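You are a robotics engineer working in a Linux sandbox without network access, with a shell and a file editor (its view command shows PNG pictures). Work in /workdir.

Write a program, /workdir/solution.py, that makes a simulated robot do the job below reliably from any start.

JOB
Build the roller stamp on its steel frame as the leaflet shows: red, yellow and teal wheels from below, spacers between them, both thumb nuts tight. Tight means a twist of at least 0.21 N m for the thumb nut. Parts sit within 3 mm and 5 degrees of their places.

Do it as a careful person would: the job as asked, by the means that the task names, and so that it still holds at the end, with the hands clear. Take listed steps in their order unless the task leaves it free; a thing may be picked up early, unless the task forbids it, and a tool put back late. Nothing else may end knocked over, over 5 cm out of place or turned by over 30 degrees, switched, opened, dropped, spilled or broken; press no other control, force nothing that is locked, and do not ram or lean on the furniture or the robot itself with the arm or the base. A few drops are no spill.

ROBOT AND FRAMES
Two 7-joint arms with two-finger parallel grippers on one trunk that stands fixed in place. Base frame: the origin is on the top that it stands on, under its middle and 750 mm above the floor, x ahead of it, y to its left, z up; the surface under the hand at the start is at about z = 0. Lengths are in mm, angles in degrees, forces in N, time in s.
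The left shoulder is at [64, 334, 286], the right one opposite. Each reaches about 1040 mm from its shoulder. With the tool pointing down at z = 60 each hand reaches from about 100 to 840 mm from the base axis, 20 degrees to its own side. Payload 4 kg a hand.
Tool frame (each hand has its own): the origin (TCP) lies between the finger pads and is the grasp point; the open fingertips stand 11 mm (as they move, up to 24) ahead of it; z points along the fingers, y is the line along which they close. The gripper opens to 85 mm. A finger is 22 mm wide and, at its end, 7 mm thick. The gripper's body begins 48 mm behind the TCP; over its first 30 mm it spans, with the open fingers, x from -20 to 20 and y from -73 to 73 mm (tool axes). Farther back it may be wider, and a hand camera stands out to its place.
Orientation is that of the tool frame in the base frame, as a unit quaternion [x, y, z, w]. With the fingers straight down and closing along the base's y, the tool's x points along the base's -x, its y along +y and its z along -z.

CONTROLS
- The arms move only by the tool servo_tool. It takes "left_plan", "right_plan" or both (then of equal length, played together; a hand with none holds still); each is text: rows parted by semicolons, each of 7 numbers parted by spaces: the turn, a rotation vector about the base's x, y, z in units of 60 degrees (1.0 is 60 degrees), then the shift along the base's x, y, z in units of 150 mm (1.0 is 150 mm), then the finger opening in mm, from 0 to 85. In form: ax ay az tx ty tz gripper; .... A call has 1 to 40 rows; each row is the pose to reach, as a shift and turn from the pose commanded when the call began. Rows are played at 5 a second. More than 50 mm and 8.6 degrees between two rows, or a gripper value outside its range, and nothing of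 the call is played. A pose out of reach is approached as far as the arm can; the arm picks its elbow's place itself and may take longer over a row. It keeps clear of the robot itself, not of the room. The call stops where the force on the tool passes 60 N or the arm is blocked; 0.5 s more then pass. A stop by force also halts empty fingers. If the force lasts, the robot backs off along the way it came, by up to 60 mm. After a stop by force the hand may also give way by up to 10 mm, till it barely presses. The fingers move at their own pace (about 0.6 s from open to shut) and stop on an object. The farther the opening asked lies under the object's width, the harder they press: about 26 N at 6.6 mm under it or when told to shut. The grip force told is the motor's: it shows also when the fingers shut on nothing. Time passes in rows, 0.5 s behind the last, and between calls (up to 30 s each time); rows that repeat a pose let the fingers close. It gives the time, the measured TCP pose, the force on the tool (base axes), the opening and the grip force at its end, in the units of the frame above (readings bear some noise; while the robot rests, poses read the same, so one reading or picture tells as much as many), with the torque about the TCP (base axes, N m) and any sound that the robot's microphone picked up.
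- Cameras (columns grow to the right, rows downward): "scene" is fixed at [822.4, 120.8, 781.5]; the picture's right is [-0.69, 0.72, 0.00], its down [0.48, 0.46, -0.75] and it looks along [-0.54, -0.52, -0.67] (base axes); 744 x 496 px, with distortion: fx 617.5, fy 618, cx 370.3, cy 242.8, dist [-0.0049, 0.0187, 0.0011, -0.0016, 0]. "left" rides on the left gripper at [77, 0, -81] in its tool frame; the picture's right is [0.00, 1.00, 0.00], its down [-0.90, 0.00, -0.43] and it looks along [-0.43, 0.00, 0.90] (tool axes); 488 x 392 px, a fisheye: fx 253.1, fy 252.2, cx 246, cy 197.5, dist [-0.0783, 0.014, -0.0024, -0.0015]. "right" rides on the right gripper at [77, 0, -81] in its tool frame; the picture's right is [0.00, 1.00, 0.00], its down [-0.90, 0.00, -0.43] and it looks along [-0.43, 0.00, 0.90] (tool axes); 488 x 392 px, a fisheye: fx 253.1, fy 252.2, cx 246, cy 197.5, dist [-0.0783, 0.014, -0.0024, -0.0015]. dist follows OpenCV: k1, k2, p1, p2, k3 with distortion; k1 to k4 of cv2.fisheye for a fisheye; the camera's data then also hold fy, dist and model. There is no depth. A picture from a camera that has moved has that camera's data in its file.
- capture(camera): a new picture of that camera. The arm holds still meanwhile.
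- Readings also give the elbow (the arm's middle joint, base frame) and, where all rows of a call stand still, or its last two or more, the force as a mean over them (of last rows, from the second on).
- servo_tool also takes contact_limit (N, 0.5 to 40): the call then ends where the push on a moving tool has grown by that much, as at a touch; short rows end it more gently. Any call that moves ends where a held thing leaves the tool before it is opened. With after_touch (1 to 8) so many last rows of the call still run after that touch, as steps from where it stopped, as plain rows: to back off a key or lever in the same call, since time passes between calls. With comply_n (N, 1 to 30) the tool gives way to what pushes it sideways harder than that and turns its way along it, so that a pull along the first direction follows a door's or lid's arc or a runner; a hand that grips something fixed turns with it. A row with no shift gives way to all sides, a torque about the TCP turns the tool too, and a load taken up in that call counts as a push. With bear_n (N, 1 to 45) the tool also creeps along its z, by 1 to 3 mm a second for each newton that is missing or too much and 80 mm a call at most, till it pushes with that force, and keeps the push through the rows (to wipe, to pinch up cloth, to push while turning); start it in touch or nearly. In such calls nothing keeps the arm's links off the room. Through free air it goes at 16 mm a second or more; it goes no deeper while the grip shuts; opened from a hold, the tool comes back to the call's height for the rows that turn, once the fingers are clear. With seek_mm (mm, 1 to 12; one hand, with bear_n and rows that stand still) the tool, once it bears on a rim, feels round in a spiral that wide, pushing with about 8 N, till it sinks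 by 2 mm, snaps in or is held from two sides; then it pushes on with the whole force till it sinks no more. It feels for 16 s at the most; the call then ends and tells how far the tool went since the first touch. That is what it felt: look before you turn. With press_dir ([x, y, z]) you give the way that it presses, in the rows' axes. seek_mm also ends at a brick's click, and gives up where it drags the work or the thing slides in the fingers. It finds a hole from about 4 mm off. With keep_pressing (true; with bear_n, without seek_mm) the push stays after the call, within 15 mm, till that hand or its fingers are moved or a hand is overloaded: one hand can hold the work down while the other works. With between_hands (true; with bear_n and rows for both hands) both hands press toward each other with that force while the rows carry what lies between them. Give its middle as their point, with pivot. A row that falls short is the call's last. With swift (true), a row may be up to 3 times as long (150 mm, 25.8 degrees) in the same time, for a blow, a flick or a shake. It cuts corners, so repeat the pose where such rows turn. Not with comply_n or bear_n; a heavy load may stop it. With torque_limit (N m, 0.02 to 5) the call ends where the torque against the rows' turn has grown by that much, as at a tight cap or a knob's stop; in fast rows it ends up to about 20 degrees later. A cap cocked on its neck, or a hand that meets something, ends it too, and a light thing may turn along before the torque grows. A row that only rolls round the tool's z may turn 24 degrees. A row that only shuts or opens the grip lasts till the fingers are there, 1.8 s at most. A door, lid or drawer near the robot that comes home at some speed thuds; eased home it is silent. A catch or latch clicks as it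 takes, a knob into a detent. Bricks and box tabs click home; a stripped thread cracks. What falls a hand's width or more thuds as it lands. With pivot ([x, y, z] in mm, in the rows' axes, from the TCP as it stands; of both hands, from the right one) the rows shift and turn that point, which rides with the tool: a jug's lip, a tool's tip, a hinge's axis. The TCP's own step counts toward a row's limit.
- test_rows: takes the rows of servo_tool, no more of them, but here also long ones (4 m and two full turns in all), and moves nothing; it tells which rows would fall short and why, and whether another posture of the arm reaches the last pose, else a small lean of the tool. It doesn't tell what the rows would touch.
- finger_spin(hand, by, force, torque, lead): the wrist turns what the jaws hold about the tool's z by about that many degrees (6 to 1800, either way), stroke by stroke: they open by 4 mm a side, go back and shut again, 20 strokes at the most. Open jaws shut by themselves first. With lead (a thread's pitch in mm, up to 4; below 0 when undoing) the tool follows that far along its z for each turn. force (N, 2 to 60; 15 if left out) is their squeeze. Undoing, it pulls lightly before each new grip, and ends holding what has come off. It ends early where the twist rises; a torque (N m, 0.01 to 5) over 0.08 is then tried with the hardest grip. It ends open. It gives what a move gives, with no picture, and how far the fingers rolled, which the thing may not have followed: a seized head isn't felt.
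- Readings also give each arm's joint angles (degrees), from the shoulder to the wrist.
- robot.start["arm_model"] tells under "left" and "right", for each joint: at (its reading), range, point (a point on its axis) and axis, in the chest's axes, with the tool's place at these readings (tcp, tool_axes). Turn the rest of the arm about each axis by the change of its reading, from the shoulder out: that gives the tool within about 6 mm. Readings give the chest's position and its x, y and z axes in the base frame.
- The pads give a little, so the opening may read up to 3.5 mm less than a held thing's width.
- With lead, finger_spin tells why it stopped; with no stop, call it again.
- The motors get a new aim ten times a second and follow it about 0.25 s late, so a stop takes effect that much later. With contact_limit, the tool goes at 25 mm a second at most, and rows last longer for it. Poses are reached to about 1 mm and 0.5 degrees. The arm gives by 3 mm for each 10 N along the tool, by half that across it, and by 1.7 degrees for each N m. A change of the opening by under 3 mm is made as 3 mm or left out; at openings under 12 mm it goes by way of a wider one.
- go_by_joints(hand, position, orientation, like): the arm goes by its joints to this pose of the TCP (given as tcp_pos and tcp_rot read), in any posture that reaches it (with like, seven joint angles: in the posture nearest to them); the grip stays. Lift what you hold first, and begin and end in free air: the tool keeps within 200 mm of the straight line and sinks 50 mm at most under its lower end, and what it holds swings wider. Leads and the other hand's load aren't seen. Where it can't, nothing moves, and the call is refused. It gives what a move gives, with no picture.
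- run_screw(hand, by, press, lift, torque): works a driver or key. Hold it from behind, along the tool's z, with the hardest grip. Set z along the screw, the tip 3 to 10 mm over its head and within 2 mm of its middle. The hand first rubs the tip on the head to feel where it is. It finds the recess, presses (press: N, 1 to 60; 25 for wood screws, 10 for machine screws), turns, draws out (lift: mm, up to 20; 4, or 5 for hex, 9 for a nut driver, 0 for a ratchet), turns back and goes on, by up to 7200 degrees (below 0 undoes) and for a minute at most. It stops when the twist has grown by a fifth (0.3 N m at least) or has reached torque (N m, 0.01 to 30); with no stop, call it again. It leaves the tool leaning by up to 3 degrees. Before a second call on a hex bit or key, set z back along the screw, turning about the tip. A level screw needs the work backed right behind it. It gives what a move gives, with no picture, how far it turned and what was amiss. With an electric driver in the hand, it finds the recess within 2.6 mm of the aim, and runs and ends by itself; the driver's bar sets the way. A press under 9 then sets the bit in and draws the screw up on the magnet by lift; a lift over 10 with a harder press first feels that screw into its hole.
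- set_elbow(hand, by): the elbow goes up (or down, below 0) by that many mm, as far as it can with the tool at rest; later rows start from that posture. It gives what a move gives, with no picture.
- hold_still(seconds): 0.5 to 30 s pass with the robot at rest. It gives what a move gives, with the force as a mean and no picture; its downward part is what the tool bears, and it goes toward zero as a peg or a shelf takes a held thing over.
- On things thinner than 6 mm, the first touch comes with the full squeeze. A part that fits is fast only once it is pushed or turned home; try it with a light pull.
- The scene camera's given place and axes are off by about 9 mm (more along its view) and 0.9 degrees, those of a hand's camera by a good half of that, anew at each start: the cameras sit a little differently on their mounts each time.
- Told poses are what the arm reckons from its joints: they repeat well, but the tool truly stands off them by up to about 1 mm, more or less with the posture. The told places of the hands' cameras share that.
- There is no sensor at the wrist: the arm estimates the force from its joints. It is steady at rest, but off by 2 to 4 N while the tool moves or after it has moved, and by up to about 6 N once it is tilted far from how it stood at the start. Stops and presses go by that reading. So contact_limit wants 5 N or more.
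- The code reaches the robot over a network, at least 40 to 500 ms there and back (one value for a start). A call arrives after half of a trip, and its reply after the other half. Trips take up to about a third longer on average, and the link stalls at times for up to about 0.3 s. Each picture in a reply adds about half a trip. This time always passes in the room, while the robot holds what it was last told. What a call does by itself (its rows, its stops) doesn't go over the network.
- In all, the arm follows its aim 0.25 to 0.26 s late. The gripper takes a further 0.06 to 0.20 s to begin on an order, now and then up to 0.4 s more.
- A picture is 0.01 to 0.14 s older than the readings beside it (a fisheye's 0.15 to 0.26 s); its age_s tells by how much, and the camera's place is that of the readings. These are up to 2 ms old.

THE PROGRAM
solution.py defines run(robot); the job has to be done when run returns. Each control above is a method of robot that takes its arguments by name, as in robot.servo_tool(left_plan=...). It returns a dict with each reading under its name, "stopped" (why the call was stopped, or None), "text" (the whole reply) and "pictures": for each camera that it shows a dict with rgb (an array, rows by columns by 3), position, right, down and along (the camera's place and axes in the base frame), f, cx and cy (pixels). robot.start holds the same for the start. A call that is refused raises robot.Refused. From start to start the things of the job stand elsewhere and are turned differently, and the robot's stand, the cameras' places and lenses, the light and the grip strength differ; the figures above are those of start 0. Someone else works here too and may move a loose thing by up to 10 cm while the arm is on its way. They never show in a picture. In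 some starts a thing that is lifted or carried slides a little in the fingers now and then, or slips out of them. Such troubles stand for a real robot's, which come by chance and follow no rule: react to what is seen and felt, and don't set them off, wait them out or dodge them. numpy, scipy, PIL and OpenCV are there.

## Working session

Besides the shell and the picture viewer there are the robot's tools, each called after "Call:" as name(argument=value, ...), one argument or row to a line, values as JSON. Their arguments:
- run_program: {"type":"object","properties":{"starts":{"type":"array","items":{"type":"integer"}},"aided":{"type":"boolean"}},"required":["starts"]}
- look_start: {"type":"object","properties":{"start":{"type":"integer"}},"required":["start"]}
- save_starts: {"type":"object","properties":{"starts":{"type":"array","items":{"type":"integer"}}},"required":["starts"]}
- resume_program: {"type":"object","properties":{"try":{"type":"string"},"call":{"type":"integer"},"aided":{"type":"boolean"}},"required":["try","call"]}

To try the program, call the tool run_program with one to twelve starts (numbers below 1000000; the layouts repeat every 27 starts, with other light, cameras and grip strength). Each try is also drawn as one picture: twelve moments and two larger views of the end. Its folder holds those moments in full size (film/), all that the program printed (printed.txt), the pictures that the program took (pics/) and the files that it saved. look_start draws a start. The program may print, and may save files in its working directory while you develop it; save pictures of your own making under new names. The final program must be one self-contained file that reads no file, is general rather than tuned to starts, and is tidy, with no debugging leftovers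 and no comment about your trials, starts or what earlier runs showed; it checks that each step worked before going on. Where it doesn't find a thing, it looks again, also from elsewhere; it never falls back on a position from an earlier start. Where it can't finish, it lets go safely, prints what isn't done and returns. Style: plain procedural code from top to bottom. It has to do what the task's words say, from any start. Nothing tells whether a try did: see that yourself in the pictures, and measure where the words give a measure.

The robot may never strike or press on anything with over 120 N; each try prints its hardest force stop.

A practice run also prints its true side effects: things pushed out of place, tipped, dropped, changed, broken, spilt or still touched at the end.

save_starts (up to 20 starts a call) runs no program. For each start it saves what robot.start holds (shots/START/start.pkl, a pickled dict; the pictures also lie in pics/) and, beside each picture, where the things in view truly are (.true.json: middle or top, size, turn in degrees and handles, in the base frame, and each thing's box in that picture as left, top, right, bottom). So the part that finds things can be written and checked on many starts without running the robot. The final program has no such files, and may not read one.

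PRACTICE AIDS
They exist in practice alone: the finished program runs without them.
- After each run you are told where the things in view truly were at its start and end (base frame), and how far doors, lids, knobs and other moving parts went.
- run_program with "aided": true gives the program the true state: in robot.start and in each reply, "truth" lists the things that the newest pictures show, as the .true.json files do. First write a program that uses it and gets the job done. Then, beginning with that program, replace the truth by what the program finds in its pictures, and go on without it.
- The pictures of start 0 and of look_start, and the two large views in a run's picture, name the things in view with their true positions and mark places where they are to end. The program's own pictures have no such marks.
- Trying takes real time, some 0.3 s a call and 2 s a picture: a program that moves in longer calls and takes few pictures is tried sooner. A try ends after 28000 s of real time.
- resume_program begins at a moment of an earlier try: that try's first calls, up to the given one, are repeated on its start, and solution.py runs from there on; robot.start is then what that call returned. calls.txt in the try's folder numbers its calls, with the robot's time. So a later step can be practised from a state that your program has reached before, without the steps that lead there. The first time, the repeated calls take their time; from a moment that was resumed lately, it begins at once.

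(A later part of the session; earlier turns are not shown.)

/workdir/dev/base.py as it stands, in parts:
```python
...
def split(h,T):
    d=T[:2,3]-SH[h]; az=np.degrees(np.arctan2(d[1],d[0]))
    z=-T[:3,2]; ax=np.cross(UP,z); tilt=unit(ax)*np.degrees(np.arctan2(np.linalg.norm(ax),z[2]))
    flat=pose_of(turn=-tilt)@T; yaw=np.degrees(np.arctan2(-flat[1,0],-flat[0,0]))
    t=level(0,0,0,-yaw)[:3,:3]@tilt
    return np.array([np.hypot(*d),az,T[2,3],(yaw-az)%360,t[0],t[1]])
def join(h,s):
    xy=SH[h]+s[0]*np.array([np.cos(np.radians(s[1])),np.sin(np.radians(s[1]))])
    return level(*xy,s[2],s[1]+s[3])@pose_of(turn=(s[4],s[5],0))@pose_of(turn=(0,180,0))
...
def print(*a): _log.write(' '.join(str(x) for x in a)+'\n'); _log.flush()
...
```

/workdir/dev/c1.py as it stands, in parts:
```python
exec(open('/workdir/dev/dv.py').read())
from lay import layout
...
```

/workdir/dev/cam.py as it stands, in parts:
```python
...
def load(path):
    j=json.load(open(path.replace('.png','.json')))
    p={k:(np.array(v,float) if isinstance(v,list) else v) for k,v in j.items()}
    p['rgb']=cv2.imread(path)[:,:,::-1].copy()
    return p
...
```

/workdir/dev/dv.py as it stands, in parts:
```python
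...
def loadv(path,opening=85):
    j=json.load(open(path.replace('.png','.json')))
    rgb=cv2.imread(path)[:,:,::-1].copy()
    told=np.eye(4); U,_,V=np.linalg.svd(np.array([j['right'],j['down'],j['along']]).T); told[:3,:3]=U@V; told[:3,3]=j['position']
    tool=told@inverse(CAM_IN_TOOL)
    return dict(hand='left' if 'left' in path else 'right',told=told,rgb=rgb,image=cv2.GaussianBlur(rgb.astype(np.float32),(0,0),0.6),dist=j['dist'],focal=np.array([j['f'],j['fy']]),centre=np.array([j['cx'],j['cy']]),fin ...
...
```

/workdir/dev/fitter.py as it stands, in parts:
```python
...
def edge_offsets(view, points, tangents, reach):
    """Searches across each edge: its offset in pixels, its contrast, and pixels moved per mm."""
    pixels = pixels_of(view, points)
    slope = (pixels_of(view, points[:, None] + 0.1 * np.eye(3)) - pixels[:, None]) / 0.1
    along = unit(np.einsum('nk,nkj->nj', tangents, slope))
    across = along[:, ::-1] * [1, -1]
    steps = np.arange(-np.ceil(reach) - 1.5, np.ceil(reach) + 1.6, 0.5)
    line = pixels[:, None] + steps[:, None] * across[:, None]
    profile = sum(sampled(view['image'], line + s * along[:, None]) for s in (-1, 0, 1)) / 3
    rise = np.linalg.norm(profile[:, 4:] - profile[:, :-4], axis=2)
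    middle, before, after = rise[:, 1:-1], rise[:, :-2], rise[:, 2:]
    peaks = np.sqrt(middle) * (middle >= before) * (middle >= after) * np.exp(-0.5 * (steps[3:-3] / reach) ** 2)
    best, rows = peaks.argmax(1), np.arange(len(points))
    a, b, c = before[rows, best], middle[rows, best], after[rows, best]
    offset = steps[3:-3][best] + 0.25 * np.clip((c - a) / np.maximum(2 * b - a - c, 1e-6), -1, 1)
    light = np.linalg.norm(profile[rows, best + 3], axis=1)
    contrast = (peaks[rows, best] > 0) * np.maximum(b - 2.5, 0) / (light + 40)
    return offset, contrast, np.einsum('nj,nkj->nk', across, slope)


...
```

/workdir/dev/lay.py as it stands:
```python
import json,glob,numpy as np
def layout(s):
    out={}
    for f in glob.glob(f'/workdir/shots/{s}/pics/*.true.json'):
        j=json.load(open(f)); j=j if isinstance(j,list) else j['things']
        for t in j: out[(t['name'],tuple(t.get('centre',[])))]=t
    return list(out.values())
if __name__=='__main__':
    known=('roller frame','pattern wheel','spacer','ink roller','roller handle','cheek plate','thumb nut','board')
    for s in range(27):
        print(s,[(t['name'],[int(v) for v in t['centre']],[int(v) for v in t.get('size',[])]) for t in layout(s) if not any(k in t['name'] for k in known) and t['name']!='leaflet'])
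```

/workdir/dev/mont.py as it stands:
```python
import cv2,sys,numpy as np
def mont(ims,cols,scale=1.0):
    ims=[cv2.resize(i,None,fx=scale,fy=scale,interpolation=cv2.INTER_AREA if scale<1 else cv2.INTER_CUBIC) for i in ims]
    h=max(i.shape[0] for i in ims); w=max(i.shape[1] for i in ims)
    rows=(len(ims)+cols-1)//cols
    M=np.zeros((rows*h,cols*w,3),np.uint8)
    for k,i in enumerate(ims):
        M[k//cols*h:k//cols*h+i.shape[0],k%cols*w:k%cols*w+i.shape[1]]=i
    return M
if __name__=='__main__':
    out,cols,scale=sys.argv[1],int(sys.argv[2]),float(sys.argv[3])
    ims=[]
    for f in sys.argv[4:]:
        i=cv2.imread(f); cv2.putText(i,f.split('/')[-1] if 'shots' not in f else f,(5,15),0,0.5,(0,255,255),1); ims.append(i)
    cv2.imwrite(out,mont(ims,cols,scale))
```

```bash
mkdir -p /workdir/parts; cd /workdir; cat > parts/1_geo.py <<'E'
"""Builds the roller stamp: red, yellow and teal wheels with spacers between them on the axle, the ink
roller, the handle, the cheek plate and two thumb nuts. Lengths are in mm and angles in degrees."""
import cv2
import numpy as np
from scipy.spatial.transform import Rotation

UP = np.array([0.0, 0.0, 1.0])


# ---------------------------------------------------------------- poses, as 4 x 4 matrices

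def pose_of(place=(0, 0, 0), turn=(0, 0, 0)):
    pose = np.eye(4)
    pose[:3, :3] = cv2.Rodrigues(np.radians(np.array(turn, float)))[0]
    pose[:3, 3] = place
    return pose


def level(x, y, z, yaw=0.0):
    return pose_of((x, y, z), (0, 0, yaw))


def shifted(pose, by):
    moved = pose.copy()
    moved[:3, 3] += by
    return moved


def raised(pose, height):
    return shifted(pose, height * UP)


def turned(pose, turn):
    """The pose turned where it stands, by a rotation vector in the base's axes."""
    moved = pose_of(turn=turn) @ pose
    moved[:3, 3] = pose[:3, 3]
    return moved


def inverse(pose):
    return np.linalg.inv(pose)


def carried(pose, points):
    return np.asarray(points, float) @ pose[:3, :3].T + pose[:3, 3]


def turn_between(first, second):
    return Rotation.from_matrix(second[:3, :3] @ first[:3, :3].T).as_rotvec(degrees=True)


def turn_onto(first, second):
    """The smallest turn that brings one direction onto another."""
    axis = np.cross(first, second)
    return unit(axis) * np.degrees(np.arctan2(np.linalg.norm(axis), np.dot(first, second)))


def yaw_of(pose):
    return np.degrees(np.arctan2(pose[1, 0], pose[0, 0]))


def tilt_of(pose):
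    return np.degrees(np.arccos(min(1, abs(pose[2, 2]))))


def heading(angle):
    return np.array([np.cos(np.radians(angle)), np.sin(np.radians(angle)), 0])


def wrapped(angle):
    return (angle + 180) % 360 - 180


def unit(vectors):
    return vectors / (np.linalg.norm(vectors, axis=-1, keepdims=True) + 1e-12)


def apart(first, second):
    return np.linalg.norm(first[:2, 3] - second[:2, 3])


def grid(*axes):
    return np.stack(np.meshgrid(*axes, indexing='ij'), -1).reshape(-1, len(axes)).astype(float)


def circle(radius, z=0.0, count=16):
    return np.array([radius * heading(angle) + z * UP for angle in np.arange(count) * 360 / count])


# ---------------------------------------------------------------- solids

def box(middle, half):
    return {'round': False, 'pose': pose_of(middle), 'half': np.array(half, float)}


def rod(middle, radius, half, turn=(0, 0, 0)):
    return {'round': True, 'pose': pose_of(middle, turn), 'half': np.array([radius, radius, half], float)}


def placed(solids, pose):
    return [dict(solid, pose=pose @ solid['pose']) for solid in solids]


def local_to(solid, points):
    return (points - solid['pose'][:3, 3]) @ solid['pose'][:3, :3]


def clearance(points, solids):
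    """The least distance of the points from the solids; below 0 where one is inside."""
    least, low, high = 60.0, points.min(0), points.max(0)
    for solid in solids:
        middle, reach = solid['pose'][:3, 3], np.abs(solid['pose'][:3, :3]) @ solid['half']
        if max((low - middle - reach).max(), (middle - reach - high).max()) >= max(least, 0):
            continue
        local = np.abs(local_to(solid, points))
        if solid['round']:
            local[:, :2] = np.hypot(local[:, :1], local[:, 1:2]) * [1, 0] - [0, 1e3]
        out = local - solid['half']
        least = min(least, np.min(np.linalg.norm(np.maximum(out, 0), axis=1) + np.minimum(out.max(1), 0)))
    return least


def hidden(points, eye, solids, shrink=0.15):
    """Which points have one of the solids between them and the eye."""
    covered = np.zeros(len(points), bool)
    for solid in solids:
        start, half = local_to(solid, points), solid['half'] - shrink
        way = local_to(solid, eye) - start + 1e-9
        first, second = (-half - start) / way, (half - start) / way
        enter, leave = np.minimum(first, second), np.maximum(first, second)
        if solid['round']:
            a = np.sum(way[:, :2] ** 2, 1)
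            b = np.sum(way[:, :2] * start[:, :2], 1)
            root = np.sqrt(np.maximum(b * b - a * (np.sum(start[:, :2] ** 2, 1) - half[0] ** 2), 0))
            enter[:, 0], leave[:, 0] = (-b - root) / a, (-b + root) / a
        covered |= np.maximum(enter.max(1), 0) < np.minimum(leave.min(1), 1)
    return covered


def skin_of(solid, step=7.0):
    """Points on the surface of a solid."""
    spans = [np.linspace(-half, half, int(2 * half / step) + 2) for half in solid['half']]
    if solid['round']:
        radius = solid['half'][0]
        points = np.concatenate([circle(radius, z, int(6.3 * radius / step) + 4) for z in spans[2]])
    else:
        points = grid(*spans)
        points = points[np.any(np.abs(points) > solid['half'] - 1e-6, 1)]
    return carried(solid['pose'], points)


E
cat > parts/2_shapes.py <<'E'
# ---------------------------------------------------------------- the parts of the kit

AXLE, PIN, DOWEL, STUD = -54.0, -13.5, 26.0, 58.0     # places of the posts along the frame
POST_TOPS = {AXLE: 78.0, PIN: 66.0, DOWEL: 27.5, STUD: 78.0}
BOARD_TOP, RAIL_TOP = 8.0, 17.0
ON_ITS_SIDE = (90, 0, 0)


def circle_edge(x, z, radius, facing, rim=False):
    """Rows of point, tangent and the normals of the two faces that meet there."""
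    out = circle(1, count=int(max(20, 2.6 * radius)))
    face = np.tile(facing * UP, (len(out), 1))
    return np.stack([out * radius + (x, 0, z), np.cross(UP, out), face, out if rim else face], 1)


def box_edges(solid):
    edges, half, axes = [], solid['half'], np.eye(3)
    for k in np.flatnonzero(half >= 5):
        i, j = (k + 1) % 3, (k + 2) % 3
        for a, b, s in grid((-1, 1), (-1, 1), np.linspace(2 - half[k], half[k] - 2, int(min(half[k] / 1.5, 45)))):
            point = solid['pose'][:3, 3] + s * axes[k] + a * half[i] * axes[i] + b * half[j] * axes[j]
            edges.append([point, axes[k], a * axes[i], b * axes[j]])
    return np.array(edges)


def outline(half=None, circles=()):
    """A face's outline from above: complex points and the squares of their tangents."""
    points, tangents = [], []
    for x, radius in circles:
        out = np.exp(2j * np.pi * np.linspace(0, 1, int(8 * max(radius, 8)), endpoint=False))
        points.append(x + radius * out), tangents.append(-out ** 2)
    for along, across, way in ((*half, 1), (*half[::-1], 1j)) if half else ():
        line = way * (grid(np.arange(-along, along, 0.8), (-across, across)) @ [1, 1j])
        points.append(line), tangents.append(np.full(len(line), way ** 2))
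    return np.concatenate(points), np.concatenate(tangents)


def rest(middle, face, lines, turns=(0,), turn=(0, 0, 0)):
    """A way to lie: heights of the origin and of the outlined face, and the yaws with the same outline."""
    return {'pose': pose_of((0, 0, middle), turn), 'face': face, 'outline': lines, 'turns': turns}


def form(solids, circles, spots, hues, saturations, rests):
    """Solids and edges of a part, with spots on it whose colour lies in the given ranges."""
    return {'solids': solids, 'spots': spots, 'hues': hues, 'saturations': saturations, 'rests': rests,
            'edges': np.concatenate([box_edges(s) for s in solids if not s['round']] + circles),
            'skin': np.concatenate([skin_of(solid) for solid in solids])}


def ring_form(radius, half, marks, coloured, hues, saturations):
    circles = [circle_edge(0, s * half, r, s, r == radius) for r in (*marks, radius) for s in (1, -1)]
    spots = [circle(coloured, s * half) for s in (1, -1)]
    rests = [rest(half, 2 * half, outline(circles=[(0, r) for r in (*marks, radius)]))]
    if half > radius:
        spots += [circle(radius, s * half / 2) for s in (1, -1)]
        rests.append(rest(radius, radius, outline((radius, half)), turn=ON_ITS_SIDE))
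    return form([rod((0, 0, 0), radius, half)], circles, np.concatenate(spots), hues, saturations, rests)


def frame_form():
    posts = [rod((x, 0, (top + 4) / 2), 3.85, (top - 6) / 2) for x, top in POST_TOPS.items()]
    circles = [circle_edge(x, z, r, 1) for x, top in POST_TOPS.items() for z, r in ((5, 3.9), (top, 2.9))]
    return form([box((0, 0, 2.5), (71.6, 23.5, 2.5))] + posts, circles, grid(np.linspace(-64, 64, 9), (-15, 15), (5,)),
                (-80, 280), (0, 0.22), [rest(0, 5, outline((71.6, 23.5)), (0, 180))])


def handle_form():
    grip = [rod((x, 0, 0), radius, half, (0, 90, 0))
            for x, radius, half in ((39, 8.4, 7), (52, 10.6, 6), (78, 12.7, 20), (103, 10.5, 6))]
    circles = [circle_edge(x, s * 27.25, 4.75, s) for x in (-16, 16) for s in (1, -1)]
    spots = [grid((-26, 0, 26), (-8, 8), (-27.25, 27.25)), grid((-20, 0, 20), (-14, 14), (-14, 14))]
    spots += [circle(12.7, x, 8)[:, ::-1] for x in (64, 74, 84, 94)]
    return form([box((0, 0, 0), (32, 14, 27.25))] + grip, circles, np.concatenate(spots), (12, 48), (0.17, 0.8),
                [rest(27.25, 54.5, outline((32, 14), [(-16, 4.75), (16, 4.75)]), (0, 180)),
                 rest(14, 28, outline((32, 27.25)), (0, 180), ON_ITS_SIDE)])


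def plate_form():
    holes = [(x, 4.85) for x in (AXLE, PIN, STUD)]
    return form([box((0, 0, 0), (72, 24, 3))], [circle_edge(x, s * 3, r, s) for x, r in holes for s in (1, -1)],
                grid((-66, -34, 4, 22, 40), (-12, 0, 12), (-3, 3)), (-80, 280), (0, 0.26),
                [rest(3, 6, outline((72, 24)), (0, 180))])


FORMS = {
    'frame': frame_form(),
    'red wheel': ring_form(26, 6, (4.2, 24.7), 8, (-18, 14), (0.25, 1)),
    'yellow wheel': ring_form(26, 6, (4.2, 24.7), 8, (37, 62), (0.3, 1)),
    'teal wheel': ring_form(26, 6, (4.2, 24.7), 8, (155, 200), (0.2, 1)),
    'blue wheel': ring_form(26, 6, (4.2, 24.7), 8, (208, 240), (0.22, 1)),
    'spacer': ring_form(12, 4.5, (4.1,), 8, (-80, 280), (0, 0.24)),
    'ink roller': ring_form(14, 26.5, (4.2, 8.5), 11.3, (230, 280), (0.25, 1)),
    'handle': handle_form(),
    'cheek plate': plate_form(),
    'thumb nut': ring_form(14.7, 7, (3.9,), 9.5, (33, 70), (0.2, 1)),
    'board': form([box((0, 0, 0), (105, 135, 4))], [], grid(np.linspace(-90, 90, 7), np.linspace(-120, 120, 9), (4,)),
                  (15, 45), (0.18, 0.6), [rest(4, 8, outline((105, 135)))]),
}


# ---------------------------------------------------------------- the robot and its table

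SHOULDERS = {'left': np.array([60.0, 330.0, 286.0]), 'right': np.array([60.0, -330.0, 286.0])}
COLUMNS = [rod((60, y, 170), 47, 170) for y in (330, -330)] + [rod((0, 0, 30), 56, 30), rod((0, 0, 400), 45, 400)]
BENCH = np.array([[20.0, -860.0], [425.0, 90.0]])       # the part of the table that both hands can look over


def finger_reach(opening):
    """How far the fingertips stand ahead of the TCP."""
    return np.sqrt(57.15 ** 2 - (opening / 2 - 6.2) ** 2) - 33.15


def hand_solids(opening):
    tip, side = finger_reach(opening), opening / 2
    solids = [box((0, 0, -70), (21, 34, 22))]
    for s in (-1, 1):
        solids += [box((0, s * (side + 4), tip - 19), (11, 4, 19)), box((0, s * (side + 9), tip - 24), (9, 5, 12)),
                   box((0, s * (side + 13), tip - 36), (14, 7, 10)), box((0, s * (side + 16), tip - 48), (19.5, 15, 9)),
                   box((0, s * (side / 4 + 38), -66), (19.5, 21, 26))]
    return solids


E
cat > parts/3_fit.py <<'E'
# ---------------------------------------------------------------- the hand cameras

MOUNTS = {'left': np.eye(4), 'right': np.eye(4)}        # how each camera sits off its told place


def view_of(picture, hand, tool, opening):
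    told = np.eye(4)
    told[:3, :3] = Rotation.from_matrix(np.transpose([picture[k] for k in ('right', 'down', 'along')])).as_matrix()
    told[:3, 3] = picture['position']
    return {'hand': hand, 'told': told, 'tool': tool, 'fingers': placed(hand_solids(opening), tool),
            'image': cv2.GaussianBlur(np.asarray(picture['rgb'], np.float32), (0, 0), 0.6),
            'bend': [*picture['dist'][::-1], 1], 'focal': np.array([picture['f'], picture['fy']]),
            'centre': np.array([picture['cx'], picture['cy']])}


def camera_of(view):
    return view['told'] @ MOUNTS[view['hand']]


def pixels_of(view, points):
    local = carried(inverse(camera_of(view)), points)
    across = np.hypot(local[..., 0], local[..., 1]) + 1e-9
    angle = np.arctan2(across, local[..., 2])
    bent = angle * np.polyval(view['bend'], np.minimum(angle, 1.2) ** 2)
    return local[..., :2] * (bent / across)[..., None] * view['focal'] + view['centre']


def in_sight(view, points, solids=()):
    """Which points are in the picture and not behind the fingers or the solids."""
    camera, pixels = camera_of(view), pixels_of(view, points)
    seen = unit(points - camera[:3, 3]) @ camera[:3, 2] > np.cos(np.radians(58))
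    seen &= np.all((pixels > 4) & (pixels < np.array(view['image'].shape[1::-1]) - 5), 1)
    if seen.any():
        seen[seen] = ~hidden(points[seen], camera[:3, 3], view['fingers'] + list(solids), -0.8)
    return seen


def sampled(image, pixels):
    rows = pixels.reshape(len(pixels), -1, 2).astype(np.float32)
    return cv2.remap(image, rows, None, cv2.INTER_LINEAR).reshape(*pixels.shape[:-1], -1)


# ---------------------------------------------------------------- fitting parts to the edges in pictures

THINGS = []     # all that is known to lie on the table: kind, form and pose of each


def solids_of(thing):
    return placed(thing['form']['solids'], thing['pose'])


def solids_near(item, skipped=()):
    """The solids of the other things that could hide a part of this one."""
    return [solid for thing in THINGS if not any(thing is other for other in (item, *skipped))
            and thing['kind'] != 'board' and apart(thing['pose'], item['pose']) < 170 for solid in solids_of(thing)]


def visible_edges(view, item, others):
    """Points and tangents of the edges and outlines of a part that this view shows."""
    eye = carried(inverse(item['pose']), camera_of(view)[:3, 3])
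    edges, solids = item['form']['edges'], item['form']['solids']
    sight = unit(eye - edges[:, 0])
    found = [edges[np.maximum(np.sum(sight * edges[:, 2], 1), np.sum(sight * edges[:, 3], 1)) > 0.12, :2]]
    for solid in solids:
        (x, y, _), (radius, _, half) = local_to(solid, eye), solid['half']
        if solid['round'] and half > 6.5 and np.hypot(x, y) > 1.5 * radius:
            along = np.outer(np.linspace(1.5 - half, half - 1.5, int(half / 1.2)), UP)
            for angle in np.degrees(np.arctan2(y, x) + np.arccos(radius / np.hypot(x, y)) * np.array([-1, 1])):
                line = carried(solid['pose'], along + radius * heading(angle))
                found.append(np.stack([line, np.tile(solid['pose'][:3, 2], (len(line), 1))], 1))
    found = np.concatenate(found)
    found = found[in_sight(view, carried(item['pose'], found[:, 0]), others)]
    found = found[~hidden(found[:, 0], eye, solids)]
    return carried(item['pose'], found[:, 0]), found[:, 1] @ item['pose'][:3, :3].T


def edge_offsets(view, points, tangents, reach):
    """Searches across each edge: its offset in pixels, a weight for its contrast, and pixels moved per mm."""
    pixels = pixels_of(view, points)
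    slope = (pixels_of(view, points[:, None] + 0.1 * np.eye(3)) - pixels[:, None]) / 0.1
    along = unit(np.einsum('nk,nkj->nj', tangents, slope))
    across = along[:, ::-1] * [1, -1]
    steps = np.arange(-np.ceil(reach) - 1.5, np.ceil(reach) + 1.6, 0.5)
    line = pixels[:, None] + steps[:, None] * across[:, None]
    profile = sum(sampled(view['image'], line + s * along[:, None]) for s in (-1, 0, 1)) / 3
    rise = np.linalg.norm(profile[:, 4:] - profile[:, :-4], axis=2)
    middle, before, after = rise[:, 1:-1], rise[:, :-2], rise[:, 2:]
    peaks = np.sqrt(middle) * (middle >= before) * (middle >= after) * np.exp(-0.5 * (steps[3:-3] / reach) ** 2)
    best, rows = peaks.argmax(1), np.arange(len(points))
    a, b, c = before[rows, best], middle[rows, best], after[rows, best]
    offset = steps[3:-3][best] + 0.25 * np.clip((c - a) / np.maximum(2 * b - a - c, 1e-6), -1, 1)
    light = np.linalg.norm(profile[rows, best + 3], axis=1)
    contrast = (peaks[rows, best] > 0) * np.maximum(b - 2.5, 0) / (light + 40)
    return offset, contrast ** 2 / (contrast ** 2 + 0.06 ** 2), np.einsum('nj,nkj->nk', across, slope)


def fit(items, views, give, reaches=(5, 3, 2, 1.3), axes=np.eye(3), skipped=(), calibrate=False):
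    """Moves each item onto its edges in the views, and with calibrate the cameras' mounts too.

    give says how far an item may be off, along and about the axes. Sets 'match' (0 to 1) and 'shown'."""
    hands = list(MOUNTS)
    spread = np.concatenate([np.tile(give, len(items)), np.tile(calibrate * np.array([5, 5, 5, 0.8, 0.8, 0.8]), 2)])
    prior, moved = 1 / np.maximum(spread, 1e-4) ** 2, np.zeros(len(spread))
    for item in items:
        item['match'], item['shown'] = 0.0, 0
    for reach in reaches:
        terms = []
        for k, item in enumerate(items):
            others = solids_near(item, skipped)
            for view in views:
                points, tangents = visible_edges(view, item, others)
                if len(points) == 0:
                    continue
                offset, weight, slope = edge_offsets(view, points, tangents, reach)
                row, camera = np.zeros((len(points), len(spread))), camera_of(view)
                for slot, origin, ways in ((k, item['pose'][:3, 3], axes),
                                           (len(items) + hands.index(view['hand']), camera[:3, 3], -camera[:3, :3])):
                    row[:, 6 * slot:6 * slot + 6] = np.hstack([slope @ ways,
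                                                               np.radians(np.cross(points - origin, slope)) @ ways])
                terms.append((row, offset, weight, np.full(len(row), k)))
        if not terms:
            return
        rows, offsets, weights, owners = map(np.concatenate, zip(*terms))
        step = np.zeros(len(spread))
        for scale in np.array([1, 0.6, 0.35, 0.25, 0.25]) * max(reach, 1.8):
            trust = weights / (1 + ((offsets - rows @ step) / scale) ** 2) ** 2
            step = np.linalg.solve(rows.T @ (rows * trust[:, None]) + np.diag(prior),
                                   rows.T @ (trust * offsets) - prior * moved)
        moved += step
        agree, steps = weights * np.exp(-0.5 * ((offsets - rows @ step) / 0.7) ** 2), step.reshape(-1, 2, 3)
        for k, item in enumerate(items):
            item['pose'] = turned(shifted(item['pose'], axes @ steps[k, 0]), axes @ steps[k, 1])
            item['shown'] = int(np.sum(owners == k))
            item['match'] = np.sum(agree[owners == k]) / (item['shown'] + 5)
        for hand, (shift, turn) in zip(hands, steps[-2:]) if calibrate else ():
            MOUNTS[hand] = MOUNTS[hand] @ pose_of(shift, turn)


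def likeness(item, views, skipped=()):
    """The share of a part's spots in sight that have its colour."""
    shape, colours = item['form'], []
    spots, others = carried(item['pose'], shape['spots']), solids_near(item, skipped)
    for view in views:
        seen = in_sight(view, spots, others) & ~hidden(spots, camera_of(view)[:3, 3], solids_of(item))
        if seen.any():
            colours.append(sampled(view['image'], pixels_of(view, spots[seen])))
    if not colours:
        return 0.0
    hue, saturation, _ = cv2.cvtColor(np.concatenate(colours)[None].astype(np.float32), cv2.COLOR_RGB2HSV)[0].T
    (low, high), (least, most) = shape['hues'], shape['saturations']
    return np.mean(((hue - low) % 360 <= high - low) & (saturation >= least) & (saturation <= most))


E
cat > parts/4_find.py <<'E'
# ---------------------------------------------------------------- finding parts

FLAT = (9, 9, 0, 0, 0, 9)           # how far a part may be off when it rests flat,
LOOSE = (9, 9, 5, 8, 8, 9)          # and when it may lean on something


def edge_field(views, height, scale, area):
    """The edges' directions on a level plane as squared complex tangents, averaged over the views."""
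    xs, ys = (np.arange(low, high, scale) for low, high in area.T)
    points = grid(xs, ys, (height,))
    total, count = np.zeros((len(xs), len(ys)), np.complex64), np.zeros((len(xs), len(ys)), np.float32)
    for view in views:
        eye, coarse = camera_of(view)[:3, 3], grid(xs[::4], ys[::4], (height,))
        seen = in_sight(view, coarse) & (unit(eye - coarse)[:, 2] > 0.55)
        seen = cv2.resize(seen.reshape(len(xs[::4]), -1).astype(np.float32), (len(ys), len(xs))) > 0.99
        if not seen.any():
            continue
        sharp = cv2.GaussianBlur(view['image'], (0, 0), 0.3 * scale * view['focal'][0] / (eye[2] - height))
        image = sampled(sharp, pixels_of(view, points).reshape(len(xs), len(ys), 2))
        rise = np.gradient(image, axis=0) + 1j * np.gradient(image, axis=1)
        floor = (0.035 * (np.linalg.norm(image, axis=2) + 40)) ** 2
        total -= seen * np.sum(rise ** 2, 2) / (np.sum(np.abs(rise) ** 2, 2) + floor)
        count += seen
    return xs, ys, total / (count + 0.3)


def outline_peaks(way, views, floor, area, count):
    """Poses on this floor where the outline of a resting part stands out."""
    points, tangents = way['outline']
    radius = np.abs(points).max()
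    scale = max(1.3, radius / 40)
    xs, ys, field = edge_field(views, floor + way['face'], scale, area)
    size = int(radius / scale) + 2
    yaws = [0] if np.abs(np.mean(points ** 4)) < 1 else np.arange(0, 180, np.degrees(1.5 * scale / radius))
    best, best_yaw = np.zeros(field.shape, np.float32), np.zeros(field.shape)
    for yaw in yaws:
        spin, kernel = np.exp(1j * np.radians(yaw)), np.zeros((2 * size + 1, 2 * size + 1), complex)
        cells = points * spin / scale
        np.add.at(kernel, (np.rint(cells.real).astype(int) + size, np.rint(cells.imag).astype(int) + size),
                  tangents * spin ** 2 / len(points))
        score = sum(cv2.filter2D(np.float32(part(field)), -1, part(kernel), borderType=cv2.BORDER_CONSTANT)
                    for part in (np.real, np.imag))
        best_yaw[score > best], best = yaw, np.maximum(best, score)
    peaks = np.argwhere((best > 0.12) & (best == cv2.dilate(best, np.ones((7, 7)))))
    peaks = sorted(peaks, key=lambda cell: -best[tuple(cell)])[:count]
    return [level(xs[i], ys[j], floor, best_yaw[i, j] + turn) @ way['pose'] for i, j in peaks for turn in way['turns']]


def floors_for(kind):
    return {'board': (0,), 'cheek plate': (0, BOARD_TOP, RAIL_TOP)}.get(kind, (0, BOARD_TOP))


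def settle(item):
    """Puts a part exactly flat where it nearly is, and notes whether it is."""
    pose, item['flat'] = item['pose'], False
    for way in item['form']['rests']:
        up = pose[:3, :3] @ way['pose'][2, :3]
        turn = turn_onto(up * np.sign(up[2]), UP)
        for floor in floors_for(item['kind']):
            rise = floor + way['pose'][2, 3] - pose[2, 3]
            if np.linalg.norm(turn) < 3.5 and abs(rise) < 3.5:
                item['pose'], item['flat'] = raised(turned(pose, turn), rise), True


def quality(item, views, skipped=()):
    return item['match'] * min(1, 0.25 + likeness(item, views, skipped)) * min(1, item['shown'] / 40)


def search(kind, views, area=BENCH, skipped=()):
    """The most likely part of this kind in the views that isn't one of the things known, or None."""
    shape, items = FORMS[kind], []
    taken = [thing for thing in THINGS if not any(thing is other for other in skipped)
             and (thing['kind'] == 'board') == (kind == 'board')]
    taken = [solid for thing in taken for solid in solids_of(thing)]
    for way in shape['rests']:
        for floor in floors_for(kind):
            for pose in outline_peaks(way, views, floor, area, 12):
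                item = {'kind': kind, 'form': shape, 'pose': pose}
                if clearance(pose[None, :3, 3] + [[0, 0, 0], [0, 0, 4]], taken) > 0 \
                        and likeness(item, views, skipped) > 0.35:
                    fit([item], views, FLAT, (2.5,), skipped=skipped)
                    items.append(item)
    items = sorted(items, key=lambda item: -quality(item, views, skipped))[:5]
    for item in items:
        fit([item], views, LOOSE if len(views) > 1 and kind != 'board' else FLAT, (5, 4, 3, 2, 1.3), skipped=skipped)
        settle(item)
        item['quality'] = quality(item, views, skipped)
    return max(items, key=lambda item: item['quality'], default=None)


E
cat > dev/off.py <<'E'
import sys,json,glob,pickle,time
sys.path.insert(0,'/workdir/dev')
from mont import mont
from lay import layout
for _f in sorted(glob.glob('/workdir/parts/*.py')): exec(compile(open(_f).read(),_f,'exec'))
CAM_IN_TOOL=np.eye(4); CAM_IN_TOOL[:3,:3]=np.array([[0,1,0],[-.9031,0,-.4294],[-.4294,0,.9031]]).T; CAM_IN_TOOL[:3,3]=[76.2,0,-81.2]
def loadv(path,opening=85):
    j=json.load(open(path.replace('.png','.json'))); j['rgb']=cv2.imread(path)[:,:,::-1].copy()
    v=view_of(j,'left' if 'left' in path else 'right',np.eye(4),opening); tool=v['told']@inverse(CAM_IN_TOOL)
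    v=view_of(j,v['hand'],tool,opening); v['rgb']=j['rgb']; v['path']=path; return v
def draw(view,items,scale=2,crop=None):
    im=cv2.resize(view['rgb'][:,:,::-1],None,fx=scale,fy=scale,interpolation=cv2.INTER_CUBIC); allp=[]
    for it in items:
        p,t=visible_edges(view,it,solids_near(it))
        if not len(p): continue
        px=(pixels_of(view,p)+.5)*scale-.5; allp.append(px)
        for u in px: cv2.circle(im,(int(round(u[0])),int(round(u[1]))),1,(0,255,0),-1)
    if crop and allp:
        a=np.concatenate(allp); lo=np.maximum(a.min(0)-25,0).astype(int); hi=(a.max(0)+25).astype(int)
        im=im[lo[1]:hi[1],lo[0]:hi[0]]
    if crop: im=cv2.resize(im,None,fx=crop/max(im.shape),fy=crop/max(im.shape),interpolation=cv2.INTER_AREA)
    return im
TRUE={'frame':'roller frame','red wheel':'red pattern','yellow wheel':'yellow pattern','teal wheel':'teal pattern','blue wheel':'blue pattern','spacer':'spacer','ink roller':'ink roller','handle':'roller handle','cheek plate':'cheek plate','thumb nut':'thumb nut','board':' board'}
def error(item,L):
    c=carried(item['pose'],{'frame':(0,0,39),'handle':(39,0,0)}.get(item['kind'],(0,0,0)))
    ts=[t for t in L if TRUE[item['kind']] in t['name'] and 'centre' in t]
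    if not ts: return None
    t=min(ts,key=lambda t:np.linalg.norm(c-t['centre'])); e=c-t['centre']
    dy=wrapped(yaw_of(item['pose'])-t['yaw']) if item['kind'] in('frame','handle','cheek plate') else 0
    if item['kind']=='board': e[2]=0
    return np.r_[e,dy,tilt_of(item['pose'])-min(t['tilt'],180-t['tilt']) if item['kind']!='board' else 0]
def reset():
    THINGS.clear(); MOUNTS['left']=np.eye(4); MOUNTS['right']=np.eye(4)
E
cat > dev/t1.py <<'E'
exec(open('/workdir/dev/off.py').read())
np.set_printoptions(suppress=True,linewidth=200)
for d in sorted(glob.glob('runs/01[78]_*')):
    s=int(d.split('start')[1])
    if len(sys.argv)>1 and str(s) not in sys.argv[1:]: continue
    L=layout(s); V=[loadv(f) for f in sorted(glob.glob(d+'/pics/*.png')) if '000_' not in f]
    reset(); t0=time.time()
    for k in range(2): THINGS.append(search('board',V))
    q=[round(b['quality'],2) for b in THINGS]
    fit(THINGS,V,FLAT,(12,9,7,5,3,2),calibrate=True)
    print('==',s,q,[round(b['match'],2) for b in THINGS],round(time.time()-t0,1),[np.r_[MOUNTS[h][:3,3],turn_between(np.eye(4),MOUNTS[h])].round(1).tolist() for h in MOUNTS])
    for kind in ('red wheel','yellow wheel','teal wheel','blue wheel','ink roller','cheek plate','frame','handle','thumb nut','thumb nut','spacer','spacer'):
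        it=search(kind,V)
        if it is None: print('none',kind); continue
        THINGS.append(it)
    fit([t for t in THINGS if t['flat']],V,FLAT,(3,2,1.3),calibrate=True)
    print('   ',round(time.time()-t0,1),[np.r_[MOUNTS[h][:3,3],turn_between(np.eye(4),MOUNTS[h])].round(1).tolist() for h in MOUNTS])
    print('    q',' '.join('%s %.2f'%(t['kind'][:3],t['quality']) for t in THINGS))
    for t in THINGS:
        e=error(t,L)
        if np.abs(e).max()>1.6 or not t['flat']: print('      ',t['kind'],t['flat'],e.round(1),round(t['match'],2))
E
python3 dev/t1.py 0 8
```

```text
== 0 [np.float64(0.28), np.float64(0.27)] [np.float64(0.67), np.float64(0.47)] 1.7 [[-0.6, -6.1, 9.5, -0.0, -0.1, -0.2], [0.8, 5.4, -1.8, -0.0, 0.1, -0.6]]
    35.6 [[-0.8, -6.2, 10.3, -0.0, -0.1, -0.1], [0.9, 5.5, -1.1, 0.0, 0.1, -0.6]]
    q boa 0.28 boa 0.27 red 0.67 yel 0.72 tea 0.63 blu 0.72 ink 0.82 che 0.72 fra 0.61 han 0.63 thu 0.77 thu 0.77 spa 0.80 spa 0.80
       board True [28.9 31.4  0.   0.   0. ] 0.53
       teal wheel False [-0.6 -1.2 -0.5  0.   5.5] 0.63
       handle False [1.1 0.4 0.  0.3 0.5] 0.63
       spacer True [ 0.4 -1.6 -0.5  0.   0. ] 0.79
== 8 [np.float64(0.39), np.float64(0.32)] [np.float64(0.72), np.float64(0.63)] 1.7 [[2.9, 0.1, 2.1, -0.2, 0.3, 0.3], [-1.4, 0.7, 5.6, 0.3, -0.1, -0.1]]
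    33.3 [[3.2, -0.8, 2.8, -0.3, 0.3, 0.4], [-1.4, 0.9, 6.4, 0.3, -0.1, -0.1]]
    q boa 0.39 boa 0.32 red 0.67 yel 0.70 tea 0.62 blu 0.70 ink 0.78 che 0.69 fra 0.64 han 0.59 thu 0.74 thu 0.72 spa 0.82 spa 0.79
       teal wheel False [-0.1 -0.9 -0.3  0.   6. ] 0.62
```

```bash
cd /workdir; cat > dev/t2.py <<'E'
exec(open('/workdir/dev/off.py').read())
np.set_printoptions(suppress=True,linewidth=200)
for d in sorted(glob.glob('runs/01[78]_*')):
    s=int(d.split('start')[1]); L=layout(s); V=[loadv(f) for f in sorted(glob.glob(d+'/pics/*.png')) if '000_' not in f]
    reset()
    for k in range(2): THINGS.append(search('board',V))
    q=[round(float(b['quality']),2) for b in THINGS]
    fit(THINGS,V,FLAT,(12,9,7,5,3,2),calibrate=True)
    print('==',s,q,[(round(float(b['match']),2),b['pose'][:2,3].round().tolist(),round(yaw_of(b['pose']))) for b in THINGS],[(t['centre'],t['yaw']) for t in L if 'board' in t['name']])
    if s==0: cv2.imwrite('dev/m1.png',mont([draw(v,THINGS,1) for v in V],5))
E
python3 dev/t2.py
```

```text
== 0 [0.28, 0.27] [(0.67, [231.0, -614.0], 98), (0.47, [254.0, -59.0], 2)] [([231.0, -613.0, 4.0], 98.0), ([225.0, -91.0, 9.0], 92.0)]
== 8 [0.39, 0.32] [(0.72, [261.0, -89.0], 84), (0.63, [246.0, -601.0], 99)] [([246.0, -600.0, 4.0], 99.0), ([260.0, -89.0, 9.0], 84.0)]
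== 11 [0.35, 0.23] [(0.6, [238.0, -620.0], 63), (0.65, [261.0, -81.0], 97)] [([239.0, -619.0, 4.0], 63.0), ([261.0, -81.0, 9.0], 97.0)]
== 12 [0.3, 0.26] [(0.64, [240.0, -89.0], 87), (0.62, [270.0, -639.0], 95)] [([270.0, -637.0, 4.0], 96.0), ([239.0, -88.0, 9.0], 87.0)]
== 13 [0.4, 0.28] [(0.62, [190.0, -601.0], 94), (0.71, [261.0, -127.0], 99)] [([190.0, -599.0, 4.0], 93.0), ([261.0, -126.0, 9.0], 99.0)]
== 14 [0.42, 0.37] [(0.61, [220.0, -589.0], 80), (0.63, [199.0, -76.0], 91)] [([221.0, -588.0, 4.0], 81.0), ([199.0, -77.0, 9.0], 91.0)]
== 15 [0.3, 0.28] [(0.57, [208.0, -659.0], 96), (0.41, [285.0, -91.0], 92)] [([208.0, -659.0, 4.0], 97.0), ([257.0, -92.0, 9.0], 92.0)]
== 16 [0.34, 0.33] [(0.57, [215.0, -561.0], 85), (0.63, [265.0, -80.0], 95)] [([215.0, -561.0, 4.0], 85.0), ([266.0, -81.0, 9.0], 95.0)]
== 2 [0.33, 0.32] [(0.69, [223.0, -89.0], 88), (0.62, [214.0, -643.0], 98)] [([213.0, -642.0, 4.0], 98.0), ([222.0, -90.0, 9.0], 88.0)]
== 21 [0.37, 0.26] [(0.54, [193.0, -661.0], 108), (0.73, [219.0, -103.0], 97)] [([194.0, -660.0, 4.0], 108.0), ([219.0, -103.0, 9.0], 97.0)]
== 25 [0.29, 0.26] [(0.61, [262.0, -107.0], 95), (0.52, [230.0, -605.0], 107)] [([230.0, -603.0, 4.0], 107.0), ([260.0, -106.0, 9.0], 96.0)]
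== 5 [0.31, 0.22] [(0.57, [247.0, -558.0], 87), (0.64, [266.0, -74.0], 92)] [([246.0, -556.0, 4.0], 87.0), ([265.0, -75.0, 9.0], 92.0)]
```

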